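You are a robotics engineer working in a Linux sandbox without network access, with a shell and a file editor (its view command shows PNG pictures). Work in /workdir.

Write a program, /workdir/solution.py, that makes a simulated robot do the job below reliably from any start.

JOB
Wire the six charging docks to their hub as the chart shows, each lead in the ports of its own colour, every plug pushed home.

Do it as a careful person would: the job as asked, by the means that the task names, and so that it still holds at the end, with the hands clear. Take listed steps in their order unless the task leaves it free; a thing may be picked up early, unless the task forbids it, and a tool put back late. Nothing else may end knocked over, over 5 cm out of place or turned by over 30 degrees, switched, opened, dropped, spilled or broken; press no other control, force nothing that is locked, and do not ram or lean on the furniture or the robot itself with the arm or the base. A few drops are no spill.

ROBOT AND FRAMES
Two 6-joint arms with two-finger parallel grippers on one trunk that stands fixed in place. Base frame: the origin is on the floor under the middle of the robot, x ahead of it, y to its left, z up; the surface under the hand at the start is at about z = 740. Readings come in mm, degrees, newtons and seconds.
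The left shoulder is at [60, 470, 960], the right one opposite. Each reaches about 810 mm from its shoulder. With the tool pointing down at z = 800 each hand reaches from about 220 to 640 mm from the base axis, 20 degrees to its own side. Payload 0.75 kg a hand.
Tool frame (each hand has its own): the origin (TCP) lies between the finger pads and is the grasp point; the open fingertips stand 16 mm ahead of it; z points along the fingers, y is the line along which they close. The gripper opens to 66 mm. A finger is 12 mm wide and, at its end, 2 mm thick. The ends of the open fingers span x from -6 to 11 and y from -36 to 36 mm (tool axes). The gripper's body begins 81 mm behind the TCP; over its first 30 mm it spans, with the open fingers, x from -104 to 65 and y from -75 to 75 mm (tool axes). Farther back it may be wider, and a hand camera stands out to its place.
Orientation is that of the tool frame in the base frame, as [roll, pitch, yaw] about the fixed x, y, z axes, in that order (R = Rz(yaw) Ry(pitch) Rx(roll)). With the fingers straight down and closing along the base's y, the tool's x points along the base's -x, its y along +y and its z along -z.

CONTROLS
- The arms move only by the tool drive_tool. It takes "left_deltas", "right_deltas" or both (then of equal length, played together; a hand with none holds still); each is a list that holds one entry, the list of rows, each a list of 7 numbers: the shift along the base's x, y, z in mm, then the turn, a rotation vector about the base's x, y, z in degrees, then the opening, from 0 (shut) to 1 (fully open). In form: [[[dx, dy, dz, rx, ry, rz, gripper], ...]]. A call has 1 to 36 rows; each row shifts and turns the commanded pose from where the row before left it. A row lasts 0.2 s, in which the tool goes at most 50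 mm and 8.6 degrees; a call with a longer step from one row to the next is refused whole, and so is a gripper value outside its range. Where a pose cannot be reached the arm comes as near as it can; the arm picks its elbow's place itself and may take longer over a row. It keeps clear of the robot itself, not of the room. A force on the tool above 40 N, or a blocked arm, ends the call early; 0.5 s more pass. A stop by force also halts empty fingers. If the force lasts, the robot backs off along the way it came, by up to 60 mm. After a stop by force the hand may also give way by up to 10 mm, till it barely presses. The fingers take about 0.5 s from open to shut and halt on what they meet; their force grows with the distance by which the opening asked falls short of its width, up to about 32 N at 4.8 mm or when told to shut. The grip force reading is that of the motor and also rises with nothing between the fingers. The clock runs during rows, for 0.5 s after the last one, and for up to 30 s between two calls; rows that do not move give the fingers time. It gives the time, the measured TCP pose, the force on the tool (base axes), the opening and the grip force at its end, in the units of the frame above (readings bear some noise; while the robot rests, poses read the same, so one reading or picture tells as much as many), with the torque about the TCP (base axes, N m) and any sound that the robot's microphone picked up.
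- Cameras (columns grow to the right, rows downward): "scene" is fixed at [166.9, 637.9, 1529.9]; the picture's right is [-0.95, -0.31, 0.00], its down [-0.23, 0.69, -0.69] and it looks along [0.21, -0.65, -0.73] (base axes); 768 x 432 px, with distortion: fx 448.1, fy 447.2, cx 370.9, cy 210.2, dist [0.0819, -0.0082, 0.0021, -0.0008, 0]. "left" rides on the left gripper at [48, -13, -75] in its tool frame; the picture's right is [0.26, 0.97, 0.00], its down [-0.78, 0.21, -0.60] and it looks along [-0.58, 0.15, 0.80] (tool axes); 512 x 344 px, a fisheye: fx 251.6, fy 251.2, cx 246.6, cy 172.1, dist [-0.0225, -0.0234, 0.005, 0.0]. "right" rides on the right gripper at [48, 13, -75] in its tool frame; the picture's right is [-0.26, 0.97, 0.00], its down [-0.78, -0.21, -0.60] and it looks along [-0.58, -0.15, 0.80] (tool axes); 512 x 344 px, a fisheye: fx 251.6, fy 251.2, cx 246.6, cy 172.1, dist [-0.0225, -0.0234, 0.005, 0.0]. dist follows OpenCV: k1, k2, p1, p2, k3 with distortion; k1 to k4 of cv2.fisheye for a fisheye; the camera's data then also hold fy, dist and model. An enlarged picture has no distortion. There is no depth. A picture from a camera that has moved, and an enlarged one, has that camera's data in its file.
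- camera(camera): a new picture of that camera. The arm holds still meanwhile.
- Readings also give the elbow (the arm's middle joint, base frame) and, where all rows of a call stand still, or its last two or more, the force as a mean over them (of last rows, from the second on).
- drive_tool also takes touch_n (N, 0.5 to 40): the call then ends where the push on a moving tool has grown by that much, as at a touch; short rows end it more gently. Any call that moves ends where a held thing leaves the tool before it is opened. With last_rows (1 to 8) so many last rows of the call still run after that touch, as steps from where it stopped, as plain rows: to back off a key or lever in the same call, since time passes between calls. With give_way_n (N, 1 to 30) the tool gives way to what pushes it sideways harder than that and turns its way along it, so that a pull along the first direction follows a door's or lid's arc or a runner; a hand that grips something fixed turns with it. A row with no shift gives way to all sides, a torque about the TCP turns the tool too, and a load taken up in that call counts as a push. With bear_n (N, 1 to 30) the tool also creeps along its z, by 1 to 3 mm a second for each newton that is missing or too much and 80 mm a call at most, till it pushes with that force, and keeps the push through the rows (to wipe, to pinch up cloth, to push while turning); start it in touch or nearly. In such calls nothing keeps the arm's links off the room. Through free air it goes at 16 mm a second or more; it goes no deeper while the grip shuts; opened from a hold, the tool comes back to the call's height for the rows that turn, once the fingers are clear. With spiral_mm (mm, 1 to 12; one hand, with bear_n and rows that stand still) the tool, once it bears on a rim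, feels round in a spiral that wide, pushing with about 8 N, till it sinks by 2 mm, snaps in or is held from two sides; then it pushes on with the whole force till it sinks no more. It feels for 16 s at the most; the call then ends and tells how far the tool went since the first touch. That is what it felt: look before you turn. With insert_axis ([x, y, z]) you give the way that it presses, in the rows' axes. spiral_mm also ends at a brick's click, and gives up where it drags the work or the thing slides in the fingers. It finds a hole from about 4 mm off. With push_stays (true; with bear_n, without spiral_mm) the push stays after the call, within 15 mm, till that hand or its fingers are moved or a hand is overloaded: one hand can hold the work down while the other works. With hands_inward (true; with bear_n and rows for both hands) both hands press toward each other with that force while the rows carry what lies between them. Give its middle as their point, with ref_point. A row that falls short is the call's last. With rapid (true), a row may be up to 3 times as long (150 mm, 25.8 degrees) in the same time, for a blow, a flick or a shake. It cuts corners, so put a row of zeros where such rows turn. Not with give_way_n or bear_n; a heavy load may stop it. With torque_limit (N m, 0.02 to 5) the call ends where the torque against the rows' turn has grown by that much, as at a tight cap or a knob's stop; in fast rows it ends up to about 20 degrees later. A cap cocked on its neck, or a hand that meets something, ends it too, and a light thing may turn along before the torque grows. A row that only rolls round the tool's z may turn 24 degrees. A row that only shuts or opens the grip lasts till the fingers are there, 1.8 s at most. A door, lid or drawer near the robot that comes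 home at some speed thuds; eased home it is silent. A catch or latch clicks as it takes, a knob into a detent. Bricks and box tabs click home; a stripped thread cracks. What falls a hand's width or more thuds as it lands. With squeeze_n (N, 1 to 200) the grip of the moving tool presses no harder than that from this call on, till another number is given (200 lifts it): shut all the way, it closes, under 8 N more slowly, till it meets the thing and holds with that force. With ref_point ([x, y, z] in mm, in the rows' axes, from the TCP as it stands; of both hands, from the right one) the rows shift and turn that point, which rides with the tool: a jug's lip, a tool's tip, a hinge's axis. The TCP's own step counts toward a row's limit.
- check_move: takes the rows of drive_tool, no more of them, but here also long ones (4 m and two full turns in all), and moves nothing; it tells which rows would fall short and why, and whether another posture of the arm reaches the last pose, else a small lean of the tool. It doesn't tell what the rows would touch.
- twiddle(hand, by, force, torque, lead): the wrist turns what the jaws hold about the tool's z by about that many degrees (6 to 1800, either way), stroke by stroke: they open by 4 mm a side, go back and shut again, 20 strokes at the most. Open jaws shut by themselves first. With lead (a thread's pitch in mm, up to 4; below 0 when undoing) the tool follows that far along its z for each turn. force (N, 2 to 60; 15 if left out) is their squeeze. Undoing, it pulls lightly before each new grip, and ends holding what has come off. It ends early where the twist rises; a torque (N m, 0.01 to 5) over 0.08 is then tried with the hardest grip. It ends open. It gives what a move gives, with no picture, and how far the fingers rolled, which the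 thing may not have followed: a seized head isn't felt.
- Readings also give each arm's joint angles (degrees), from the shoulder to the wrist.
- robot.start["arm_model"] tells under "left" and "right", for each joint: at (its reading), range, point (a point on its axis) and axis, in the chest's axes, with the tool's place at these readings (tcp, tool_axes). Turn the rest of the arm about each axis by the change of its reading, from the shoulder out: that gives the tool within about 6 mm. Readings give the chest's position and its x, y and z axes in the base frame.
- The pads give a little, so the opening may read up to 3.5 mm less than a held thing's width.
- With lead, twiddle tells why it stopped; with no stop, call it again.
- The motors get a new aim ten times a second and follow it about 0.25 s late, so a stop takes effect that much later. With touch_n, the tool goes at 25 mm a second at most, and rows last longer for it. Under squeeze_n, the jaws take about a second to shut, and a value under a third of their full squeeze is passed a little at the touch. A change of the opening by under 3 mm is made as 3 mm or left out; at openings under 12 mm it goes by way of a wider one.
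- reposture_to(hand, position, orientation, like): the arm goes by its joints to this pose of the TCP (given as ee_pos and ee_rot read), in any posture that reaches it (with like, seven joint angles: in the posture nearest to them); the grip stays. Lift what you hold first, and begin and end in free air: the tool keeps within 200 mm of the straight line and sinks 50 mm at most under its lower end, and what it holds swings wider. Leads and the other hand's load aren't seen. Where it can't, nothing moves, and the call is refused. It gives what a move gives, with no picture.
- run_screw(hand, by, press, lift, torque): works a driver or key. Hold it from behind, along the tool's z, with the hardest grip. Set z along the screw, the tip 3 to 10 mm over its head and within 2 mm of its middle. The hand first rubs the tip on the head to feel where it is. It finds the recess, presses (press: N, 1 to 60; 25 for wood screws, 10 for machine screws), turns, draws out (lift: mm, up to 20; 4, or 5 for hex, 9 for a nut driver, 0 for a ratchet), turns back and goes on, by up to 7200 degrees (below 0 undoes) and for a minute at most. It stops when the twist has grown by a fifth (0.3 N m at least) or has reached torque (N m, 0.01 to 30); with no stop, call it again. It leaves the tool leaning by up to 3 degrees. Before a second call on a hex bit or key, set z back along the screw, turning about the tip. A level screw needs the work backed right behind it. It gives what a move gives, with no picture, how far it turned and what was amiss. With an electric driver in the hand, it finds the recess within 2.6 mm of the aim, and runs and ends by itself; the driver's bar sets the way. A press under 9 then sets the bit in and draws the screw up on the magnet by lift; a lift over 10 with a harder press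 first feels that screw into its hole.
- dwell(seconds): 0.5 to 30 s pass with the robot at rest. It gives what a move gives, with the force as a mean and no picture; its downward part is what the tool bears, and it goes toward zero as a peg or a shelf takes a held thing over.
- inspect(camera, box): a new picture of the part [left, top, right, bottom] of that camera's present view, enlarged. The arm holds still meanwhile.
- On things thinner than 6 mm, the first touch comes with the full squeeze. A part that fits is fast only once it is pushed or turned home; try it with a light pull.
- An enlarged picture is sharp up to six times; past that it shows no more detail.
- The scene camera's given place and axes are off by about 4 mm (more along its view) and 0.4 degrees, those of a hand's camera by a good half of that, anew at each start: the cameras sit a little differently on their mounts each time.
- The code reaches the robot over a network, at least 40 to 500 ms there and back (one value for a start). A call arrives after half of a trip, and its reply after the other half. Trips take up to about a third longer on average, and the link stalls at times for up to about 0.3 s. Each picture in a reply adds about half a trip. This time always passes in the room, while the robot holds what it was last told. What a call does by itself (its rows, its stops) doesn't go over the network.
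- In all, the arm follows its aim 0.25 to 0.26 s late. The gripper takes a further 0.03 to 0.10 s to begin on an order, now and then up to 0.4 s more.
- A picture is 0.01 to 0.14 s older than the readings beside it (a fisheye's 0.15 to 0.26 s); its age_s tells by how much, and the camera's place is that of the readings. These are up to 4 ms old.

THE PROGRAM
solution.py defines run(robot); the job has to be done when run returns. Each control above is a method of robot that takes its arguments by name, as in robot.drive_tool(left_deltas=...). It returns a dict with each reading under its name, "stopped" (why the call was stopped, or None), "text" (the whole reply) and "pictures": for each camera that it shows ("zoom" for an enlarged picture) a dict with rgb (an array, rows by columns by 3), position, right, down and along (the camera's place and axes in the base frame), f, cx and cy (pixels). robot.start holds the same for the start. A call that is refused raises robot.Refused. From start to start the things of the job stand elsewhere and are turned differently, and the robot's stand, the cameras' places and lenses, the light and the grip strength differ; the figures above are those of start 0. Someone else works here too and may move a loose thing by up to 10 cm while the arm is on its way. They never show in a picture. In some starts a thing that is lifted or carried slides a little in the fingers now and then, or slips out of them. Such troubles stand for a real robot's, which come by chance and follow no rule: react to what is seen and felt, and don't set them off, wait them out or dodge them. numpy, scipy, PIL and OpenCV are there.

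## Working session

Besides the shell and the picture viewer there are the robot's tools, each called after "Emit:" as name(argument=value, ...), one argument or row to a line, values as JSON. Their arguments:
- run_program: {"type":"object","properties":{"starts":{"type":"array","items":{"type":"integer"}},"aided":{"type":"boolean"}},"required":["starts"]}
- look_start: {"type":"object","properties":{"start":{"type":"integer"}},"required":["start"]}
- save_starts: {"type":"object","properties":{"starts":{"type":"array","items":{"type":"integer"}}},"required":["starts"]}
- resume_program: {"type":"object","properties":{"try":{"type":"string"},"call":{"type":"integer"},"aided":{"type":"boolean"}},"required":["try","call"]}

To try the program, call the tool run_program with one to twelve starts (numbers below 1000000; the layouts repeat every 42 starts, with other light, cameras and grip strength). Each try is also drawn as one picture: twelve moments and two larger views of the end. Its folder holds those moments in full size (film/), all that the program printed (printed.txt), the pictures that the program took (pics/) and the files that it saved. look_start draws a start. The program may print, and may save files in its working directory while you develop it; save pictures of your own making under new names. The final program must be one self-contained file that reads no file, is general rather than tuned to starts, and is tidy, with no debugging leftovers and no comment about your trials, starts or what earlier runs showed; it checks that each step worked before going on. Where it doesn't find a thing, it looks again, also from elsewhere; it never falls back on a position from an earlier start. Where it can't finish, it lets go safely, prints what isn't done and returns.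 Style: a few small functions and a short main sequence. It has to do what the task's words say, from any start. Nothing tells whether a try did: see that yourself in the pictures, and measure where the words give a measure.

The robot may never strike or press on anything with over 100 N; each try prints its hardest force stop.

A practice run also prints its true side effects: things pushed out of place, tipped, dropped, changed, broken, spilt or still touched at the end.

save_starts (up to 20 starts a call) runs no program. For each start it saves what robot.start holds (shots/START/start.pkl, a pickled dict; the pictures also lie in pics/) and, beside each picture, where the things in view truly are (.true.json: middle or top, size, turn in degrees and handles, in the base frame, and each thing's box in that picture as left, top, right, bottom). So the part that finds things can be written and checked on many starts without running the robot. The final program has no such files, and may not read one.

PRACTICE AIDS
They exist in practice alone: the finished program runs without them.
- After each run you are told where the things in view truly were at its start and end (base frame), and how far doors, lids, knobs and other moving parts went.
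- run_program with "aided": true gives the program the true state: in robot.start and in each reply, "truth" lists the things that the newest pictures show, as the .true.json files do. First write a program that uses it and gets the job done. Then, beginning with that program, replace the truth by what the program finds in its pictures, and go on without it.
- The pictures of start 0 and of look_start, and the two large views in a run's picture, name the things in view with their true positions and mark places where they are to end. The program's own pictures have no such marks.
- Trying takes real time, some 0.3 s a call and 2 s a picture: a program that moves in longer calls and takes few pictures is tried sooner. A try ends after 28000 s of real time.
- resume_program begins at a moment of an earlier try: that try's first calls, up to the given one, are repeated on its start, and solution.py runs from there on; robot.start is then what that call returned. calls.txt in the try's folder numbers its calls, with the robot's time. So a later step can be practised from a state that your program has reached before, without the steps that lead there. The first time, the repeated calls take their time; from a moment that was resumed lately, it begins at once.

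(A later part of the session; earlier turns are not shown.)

View /workdir/v/a.png

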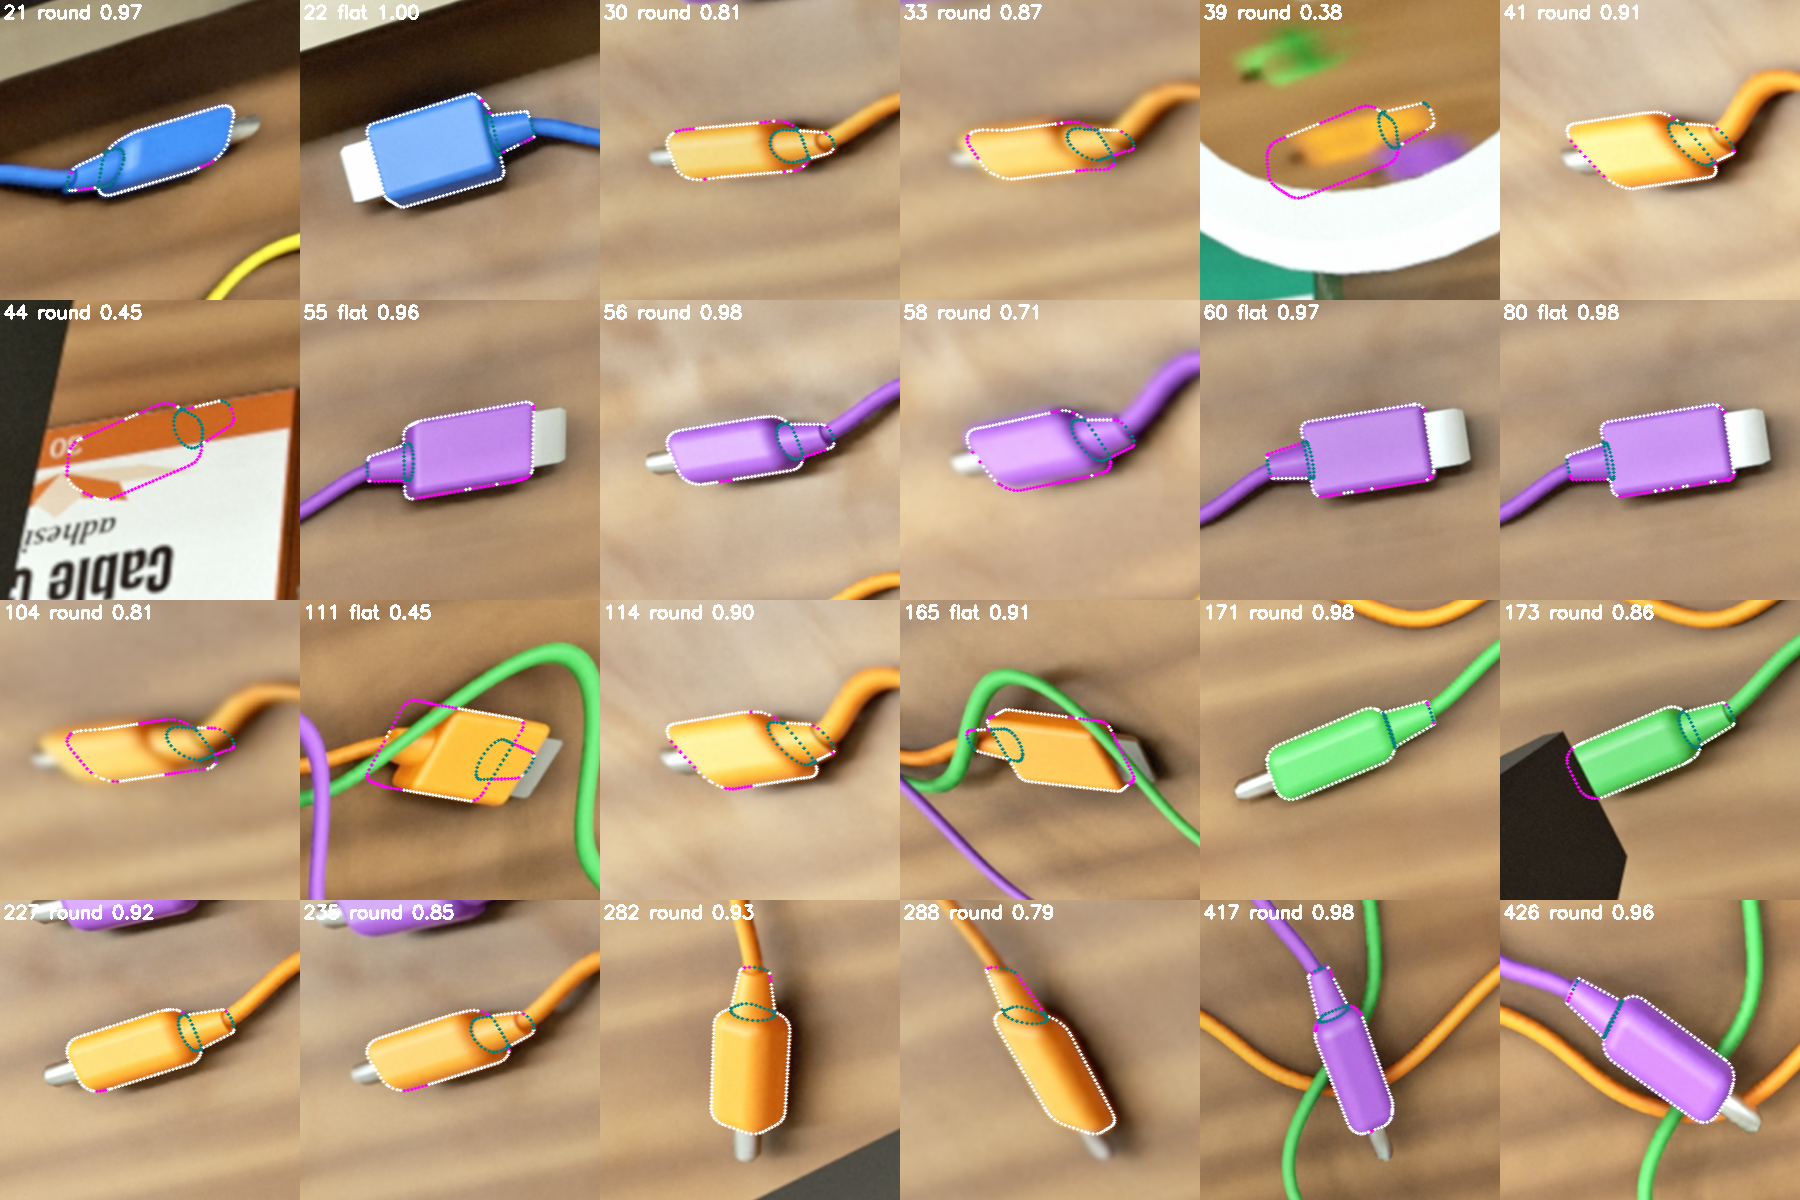

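```bash
cd /workdir && ls && wc -l parts/*.py dbg.py solution.py
```

```text
__pycache__
ba.py
build.sh
dbg.py
e.py
f1.py
fake.py
h1.py
hubfits.pkl
hubposes.pkl
m1.py
m10.py
m11.py
m12.py
m13.py
m14.py
m15.py
m16.py
m17.py
m18.py
m19.py
m2.py
m3.py
m4.py
m5.py
m6.py
m7.py
m8.py
m9.py
mont.py
parts
parts_016
parts_017
pics
plot.py
runs
shots
solution.py
start0
t1.py
t10.py
t11.py
t2.py
t3.py
t4.py
t5.py
t6.py
t7.py
t8.py
t9.py
tr.py
v
vd.py
vl.py
vm.py
xlib.py
   216 parts/10_arm.py
   152 parts/20_sight.py
    39 parts/30_shapes.py
    99 parts/35_plan.py
   211 parts/40_find.py
   432 parts/50_work.py
    20 dbg.py
  1169 solution.py
  2338 total
```

```bash
cd /workdir && cat parts/00*.py parts/10*.py parts/20*.py
```

```text
from contextlib import suppress
from itertools import islice
from typing import NamedTuple

import cv2
import numpy as np
from scipy.optimize import least_squares
from scipy.spatial.transform import Rotation

# ---------------------------------------------------------------- poses


def pose(position=(0, 0, 0), rotation=np.eye(3)):
    T = np.eye(4)
    T[:3, :3], T[:3, 3] = rotation, position
    return T


def turn(degrees):
    return Rotation.from_rotvec(degrees, degrees=True).as_matrix()


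def euler(axes, degrees):
    return Rotation.from_euler(axes, degrees, degrees=True).as_matrix()


def turn_of(R):
    return Rotation.from_matrix(R[:3, :3]).as_rotvec(degrees=True)


def carry(T, points):
    return np.asarray(points, float) @ T[:3, :3].T + T[:3, 3]


def shifted(T, shift):
    return pose(T[:3, 3] + shift, T[:3, :3])


def step_between(A, B):
    """Shift and turn, in base axes, that lead from pose A to pose B."""
    return np.r_[B[:3, 3] - A[:3, 3], turn_of(B[:3, :3] @ A[:3, :3].T)]


def stepped(T, step):
    return pose(T[:3, 3] + step[:3], turn(step[3:]) @ T[:3, :3])


inv, norm = np.linalg.inv, np.linalg.norm

# ---------------------------------------------------------------- arms

JOINTS = [0, 1, 3, 4, 5, 6]
PLAY = np.array([0.08, 1.1, 0.38, 0.01, 0.05, 0.01])    # degrees by which friction makes a joint trail
JITTER = np.array([0.05, 0.07, 0.1, 0.2, 0.12, 0.22])   # degrees by which like moves differ
FLEX = np.array([0.45, 0.15, 0.145, 0.95, 0.26, 1.0])   # degrees by which a joint gives per N m
SPARE = np.array([5, 5, 5, 8, 5, 8])                    # degrees kept from the joints' ends
FLANGE = turn([0, 90, 0])
MAX_OPENING = 66.0


class Setback(Exception):
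    """A step didn't work out."""


class Lost(Setback):
    """A thing can't be found anywhere."""


class Arm:
    """One arm, driven with allowance for the friction, sag and reading errors of its joints."""

    def __init__(self, robot, side):
        self.robot, self.side, self.reading = robot, side, robot.start
        self.sign = 1 if side == "left" else -1
        model, chest = robot.start["arm_model"][side], np.round(robot.start["chest position"])
        points = np.array([*model["point"], model["tcp"]])[[1, 3, 5, 7]] + chest
        self.shoulder, self.links = points[0], norm(np.diff(points, axis=0), axis=1)
        self.limits = np.array(model["range"])[JOINTS].T + [SPARE, -SPARE]
        home = pose(points[3], turn(turn_of(np.array(model["tool_axes"]).T)))
        self.senses, self.zero = np.array([-self.sign, 1, 1, -self.sign, 1, -self.sign]), 0
        self.zero = np.array(model["at"])[JOINTS] - self.postures(home)[0]
        self.aim, self.opening = self.read_tool(), MAX_OPENING
        self.sag, self.play = np.zeros(6), PLAY.copy()
        self.doubt = np.array([np.diag([1, (0.2 * p) ** 2]) for p in PLAY])
        self.lens = View(robot.start["pictures"][side])
        self.read_mount = inv(home) @ self.lens.pose
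        self.error, self.mount = np.zeros(6), self.read_mount
        self.pad_sides, self.pad_depths = [], []

    def get(self, name):
        return np.array(self.reading[f"{self.side}_{name}"])

    def read_tool(self):
        return pose(self.get("ee_pos"), euler("xyz", self.get("ee_rot")))

    def joints(self):
        return self.solve(self.read_tool(), self.get("joint angles")[JOINTS]) + self.error

    def tool(self):
        return self.forward(self.joints())

    def forward(self, q):
        a = (q - self.zero) * self.senses
        upper, lower = euler("ZY", [a[0], a[1] - 90]), euler("ZY", [a[0], a[1] + a[2] - 90])
        flange = lower @ euler("XYX", a[3:])
        return pose(self.shoulder + self.links @ [upper[:, 0], lower[:, 0], flange[:, 0]], flange @ FLANGE)

    def postures(self, T):
        """The joint angles, with the wrist bent either way, that put the tool at T."""
        (x, y, z), (a, b, _) = carry(T, [0, 0, -self.links[2]]) - self.shoulder, self.links
        bend = np.arccos(np.clip((x * x + y * y + z * z - a * a - b * b) / (2 * a * b), -1, 1))
        lift = np.arctan2(np.hypot(x, y), z) - np.arctan2(b * np.sin(bend), a + b * np.cos(bend))
        arm = np.degrees([np.arctan2(y, x), lift, bend])
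        wrist = euler("ZY", [arm[0], arm[1] + arm[2] - 90]).T @ T[:3, :3] @ FLANGE.T
        a = np.r_[arm, Rotation.from_matrix(wrist).as_euler("XYX", degrees=True)]
        return (np.array([a, a * [1, 1, 1, 1, -1, 1] + [0, 0, 0, 180, 0, 180]]) * self.senses + self.zero + 180) % 360 - 180

    def solve(self, T, near):
        return near + min((self.postures(T) - near + 180) % 360 - 180, key=norm)

    def command(self, q, way=0):
        """The pose to ask for so that joints that turn this way come to rest at q."""
        return self.forward(q - self.error + self.sag + way * self.play)

    def strain(self, q, point, force):
        """How far the joints give at q when a point that rides with the tool pushes with this force."""
        local = carry(inv(self.forward(q)), point)
        return FLEX * np.degrees([(carry(self.forward(q + d), local) - point) @ force for d in np.eye(6) / 1000])

    def went_through(self, reading):
        """Take in a reply; after a stop, the commanded pose is wherever the arm has got to."""
        self.reading = reading
        if reading["stopped"] or "out of reach" in reading["text"]:
            log("STOPPED", self.side, reading["stopped"], notes(reading))  # DBG
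            self.aim = self.command(self.joints())
            self.doubt[:, 0, 0] += 1
            return False
        return True

    def send(self, aims):
        """Drive the commanded pose through these poses; False if the robot stopped short."""
        rows = []
        for aim in aims:
            step = step_between(self.aim, aim)
            n = int(max(norm(step[:3]) / 49, norm(step[3:]) / 8.4)) + 1
            rows += [[*(step / n), self.opening / MAX_OPENING]] * n
            self.aim = aim
        return all(self.went_through(self.robot.drive_tool(**{self.side + "_deltas": [rows[i:i + 36]]}))
                   for i in range(0, len(rows), 36))

    def learn(self, miss, way, travel):
        """Kalman update of each joint's sag and play from how far a move fell short."""
        for j, P in enumerate(self.doubt):
            P += np.diag([(0.02 * travel) ** 2 + 0.02 ** 2, (0.002 * travel * PLAY[j]) ** 2])
            if way[j]:
                h = np.array([1, way[j]])
                gain = P @ h / (h @ P @ h + JITTER[j] ** 2)
                self.sag[j] += gain[0] * miss[j]
                self.play[j] = np.clip(self.play[j] + gain[1] * miss[j], 0.4 * PLAY[j], 1.8 * PLAY[j])
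                P -= np.outer(gain, h @ P)

    def move(self, *goals, speed=15.0, free=True):
        """Go in straight lines through the goals (speed in mm a row), in free air unless told otherwise."""
        start = q = self.joints()
        here, aims = self.tool(), []
        for goal in goals:
            step = step_between(here, goal)
            n = int(max(norm(step[:3]) / speed, norm(step[3:]) / 6)) + 1
            for k in range(1, n + 1):
                last, q = q, self.solve(stepped(here, step * k / n), q)
                way = np.sign(q - last) * (abs(q - last) * n > 0.6 * JITTER)
                aims.append(self.command(q, way))
            here = goal
        if not self.send(aims + aims[-1:] * 3 + [self.command(q, way * [1, 0.2, 0.4, 1, 1, 1])]):
            raise Setback(f"the {self.side} arm stopped short")
        if free:
            self.learn(q - self.joints(), way, abs(q - start).max())

    def swing(self, q):
        """Go by the joints to this posture."""
        start = self.joints()
        way = np.sign(q - start)
        aim, like = self.command(q, way), np.insert(q - self.error, 2, 0)
        angles = Rotation.from_matrix(aim[:3, :3]).as_euler("xyz", degrees=True)
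        try:
            reading = self.robot.reposture_to(hand=self.side, position=aim[:3, 3].tolist(),
                                              orientation=angles.tolist(), like=like.tolist())
            self.aim = aim
            went = self.went_through(reading)
        except self.robot.Refused:
            log("REFUSED", start, q)  # DBG
            steps = np.linspace(start, q, int(abs(q - start).max() / 4) + 2)[1:]
            went = self.send([self.command(p, way) for p in steps] + [aim] * 3)
        if not went or abs(q - self.joints()).max() > 20:
            raise Setback(f"the {self.side} arm stopped short")
        self.learn(q - self.joints(), way * (abs(q - start) > 3), abs(q - start).max())

    def grip(self, opening):
        self.opening = opening
        self.send([self.aim] * 4)

    def look(self, point=None, span=0):
        """A picture from this hand; with a point, enlarged to about span mm round it."""
        if point is None:
            view = View(self.robot.camera(camera=self.side)["pictures"][self.side])
        else:
            point = carry(inv(self.tool() @ self.mount), point)
            size = np.array(self.lens.rgb.shape[1::-1])
            half = np.clip(span / 2 * self.lens.focus[0] / norm(point), 30, size[1] / 2)
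            middle = np.clip(self.lens.pixels(point), half, size - half)
            box = [int(c) for c in (*(middle - half), *(middle + half))]
            view = View(self.robot.inspect(camera=self.side, box=box)["pictures"]["zoom"])
        view.joints = self.solve(view.pose @ inv(self.read_mount), self.joints())
        view.pose = self.forward(view.joints + self.error) @ self.mount
        keep(self, view)  # DBG
        return view


# ---------------------------------------------------------------- sight

COLOURS = {  # in the order of the hub's ports: lowest and highest hue, least saturation, least chroma
    "blue": (200, 245, 0.35, 0.07), "red": (-15, 7, 0.4, 0.1), "yellow": (34, 62, 0.42, 0.18),
    "green": (90, 150, 0.28, 0.07), "orange": (7, 34, 0.35, 0.12), "purple": (255, 305, 0.28, 0.07)}
WOOD_HUE, WOOD_GLOW = 24.5, 0.9
GAMMA = 2.2


class View:
    """A picture with its camera's model; pose leads from the camera's frame to the base's."""

    def __init__(self, picture):
        self.light = cv2.GaussianBlur((picture["rgb"] / np.float32(255)) ** GAMMA, (0, 0), 0.7)
        self.rgb = cv2.GaussianBlur(picture["rgb"].astype(np.float32), (0, 0), 0.7)
        axes = np.c_[picture["right"], picture["down"], picture["along"]]
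        self.pose = pose(picture["position"], turn(turn_of(axes)))
        self.focus = np.array([picture["f"], picture.get("fy", picture["f"])])
        self.centre = np.array([picture["cx"], picture["cy"]])
        self.bend = picture["dist"] if picture.get("model") == "fisheye" else None
        self.picture = picture  # DBG
        self.hsv, self.masks = cv2.cvtColor(self.rgb / 255, cv2.COLOR_RGB2HSV), {}

    def pixels(self, points):
        """Where points, given in the camera's frame, lie in the picture."""
        side, depth = points[..., :2], points[..., 2:]
        if self.bend is None:
            return side / np.maximum(depth, 1) * self.focus + self.centre
        off = norm(side, axis=-1, keepdims=True) + 1e-9
        angle = np.minimum(np.arctan2(off, depth), 1.5)
        return side / off * angle * np.polyval([*self.bend[::-1], 1], angle ** 2) * self.focus + self.centre

    def scale(self, point):
        """Pixels per mm at a point in the camera's frame."""
        return norm(self.pixels(point + np.eye(3)) - self.pixels(point)) / np.sqrt(2)

    def mask(self, colour):
        """How surely, from 0 to 1, each pixel has this colour; warm colours are judged against the wood."""
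        if colour not in self.masks:
            hue, sat, val = cv2.split(self.hsv)
            hue, (low, high, pale, dull) = (hue + 30) % 360 - 30, COLOURS[colour]
            wood = (abs(hue - 26) < 10) & (abs(sat - 0.55) < 0.28) & (abs(val - 0.5) < 0.3)
            warmth = ramp(hue, 0, 25) * (hue < 75)
            hue = hue - 12 * val ** 3 * warmth
            hue -= (np.median(np.r_[hue[wood], [WOOD_HUE] * 2000]) - WOOD_HUE) * warmth
            sure = ramp(np.minimum(hue - low, high - hue), -2, 2) * ramp(sat / pale, 0.8, 1.2) * ramp(sat * val / dull, 0.7, 1.3)
            if colour == "orange":
                glow = sat + 0.5 * val + 0.012 * np.maximum(WOOD_HUE - hue, 0)
                sure *= ramp(glow - np.median(np.r_[glow[wood], [WOOD_GLOW] * 2000]), 0.16, 0.26)
            self.masks[colour] = sure.astype(np.float32)
        return self.masks[colour]


def ramp(x, low, high):
    return np.clip((x - low) / (high - low), 0, 1)


def sample(image, pixels):
    return cv2.remap(image, pixels.astype(np.float32), None, cv2.INTER_LINEAR)


def outline(view, T, points, spacing=1.0):
    """Points along the outline of a convex shape at T in the camera's frame, with outward normals."""
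    pixels = view.pixels(carry(T, points))
    hull = cv2.convexHull(pixels.astype(np.float32), returnPoints=False)[:, 0]
    hull = np.r_[hull, hull[0]]
    along = np.r_[0, np.cumsum(norm(np.diff(points[hull], axis=0), axis=1))]
    at = np.arange(spacing / 2, along[-1], spacing)
    edge = np.diff(pixels[hull], axis=0)[np.searchsorted(along, at) - 1]
    normals = edge[:, ::-1] * [1, -1] / (norm(edge, axis=1, keepdims=True) + 1e-9)
    return np.transpose([np.interp(at, along, c) for c in points[hull].T]), normals


def covered(view, points, pixels, margin):
    """Which pixels lie behind the convex body with these points in the camera's frame."""
    hull = cv2.convexHull(view.pixels(points).astype(np.float32))
    return np.array([cv2.pointPolygonTest(hull, p, True) > -margin for p in pixels.tolist()])


def edges(view, colour, pixels, normals, reach):
    """How far along each normal the colour ends (nan where it doesn't)."""
    steps = np.arange(-reach - 6, reach + 7)
    line = pixels[:, None] + steps[:, None] * normals[:, None]
    rgb, inside = sample(view.light, line), sample(view.mask(colour), line)
    slope = norm(rgb[:, 2:] - rgb[:, :-2], axis=2)
    drop = (inside[:, :-10] + inside[:, 2:-8] - inside[:, 8:-2] - inside[:, 10:]) / 2
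    score = slope[:, 4:-4] * np.clip(drop, 0, 1) ** 2 * np.exp(-0.5 * (steps[5:-5] / reach) ** 2)
    row, best = np.arange(len(line))[:, None], score.argmax(axis=1)[:, None]
    near = best + 4 + np.arange(-3, 4)
    weight = np.maximum(slope[row, near] - 0.5 * slope[row, near].max(axis=1, keepdims=True), 0) + 1e-9
    found = (weight * steps[near + 1]).sum(axis=1) / weight.sum(axis=1)
    framed = ((line > 0) & (line < np.array(view.rgb.shape[1::-1]) - 1))[row, near].all(axis=(1, 2))
    return np.where((drop[row, best][:, 0] > 0.4) & framed, found, np.nan)


def grid(step, *spans):
    """All shifts within plus and minus the spans along x, y and z."""
    return np.stack(np.meshgrid(*[np.arange(-(s // step), s // step + 1) * step for s in spans]), -1).reshape(-1, 3)


def search(view, shapes, T, shifts, margin):
    """Shift shapes from T (camera's frame) to where their colours lie most inside and least outside them."""
    scores, shifts = 0, shifts @ T[:3, :3].T
    for colour, points, sign in shapes:
        rim, normals = outline(view, T, points, 2.5 * margin)
        pixels = view.pixels(carry(T, rim) + shifts[:, None])
        out = sign * normals * margin * view.scale(T[:3, 3])
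        mask = view.mask(colour)
        scores = scores + (sample(mask, pixels - out) - sample(mask, pixels + out)).mean(axis=1) / len(shapes)
    return scores.max(), shifted(T, shifts[scores.argmax()])


def nudged(T, x):
    return T @ pose(x[:3], turn(x[3:]))


def fit(view, shapes, guess, doubt, reaches=(2, 1, 0.5, 0.5), seen=None, start=None):
    """Lay coloured shapes onto their edges in a picture; gives their pose and how much of each outline matches.

    A shape is (colour, points, 1 for a blot or -1 for a hole). The guess is a pose in the camera's frame,
    doubt its spread in mm and degrees along the shapes' axes. Outlines count only where seen allows.
    """
    x, doubt = step_between(np.eye(4), np.eye(4) if start is None else inv(guess) @ start), np.array(doubt, float)
    for reach in reaches:
        T = nudged(guess, x)
        scale = view.scale(T[:3, 3])
        parts = [(outline(view, T, points), colour, sign) for colour, points, sign in shapes]
        points = np.concatenate([p for (p, _), _, _ in parts])
        normals = np.concatenate([n * sign for (_, n), _, sign in parts])
        owner = np.concatenate([[i] * len(p) for i, ((p, _), _, _) in enumerate(parts)])
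        pixels = view.pixels(carry(T, points))
        found = np.concatenate([edges(view, colour, pixels[owner == i], normals[owner == i], int(reach * scale) + 2)
                                for i, (_, colour, _) in enumerate(parts)])
        shown = np.ones(len(points), bool) if seen is None else seen(view, T, points, owner)
        use = np.isfinite(found) & shown

        def misses(x):
            return ((view.pixels(carry(nudged(guess, x), points[use])) - pixels[use]) * normals[use]).sum(1) - found[use]

        spread = max(0.25 * reach * scale, 0.5)
        for _ in range(4):
            miss = misses(x)
            J = np.transpose([(misses(x + d) - miss) / 0.01 for d in np.eye(6) * 0.01])
            weight = 1 / (1 + (miss / spread) ** 2) ** 2 / (2 * spread) ** 2
            x -= np.linalg.solve(J.T * weight @ J + np.diag(doubt ** -2), J.T * weight @ miss + x / doubt ** 2)
    hit = np.zeros(len(points))
    hit[use] = abs(misses(x)) < max(0.35 * scale, 1.0)
    if DEBUG is not None: DEBUG.append((view, view.pixels(carry(nudged(guess, x), points)), hit, shown, normals, pixels + normals * found[:, None]))  # DBG
    return nudged(guess, x), np.bincount(owner, hit) / np.maximum(np.bincount(owner, shown), 1)
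DEBUG = None  # DBGcat: 'parts/00*.py': No such file or directory
```

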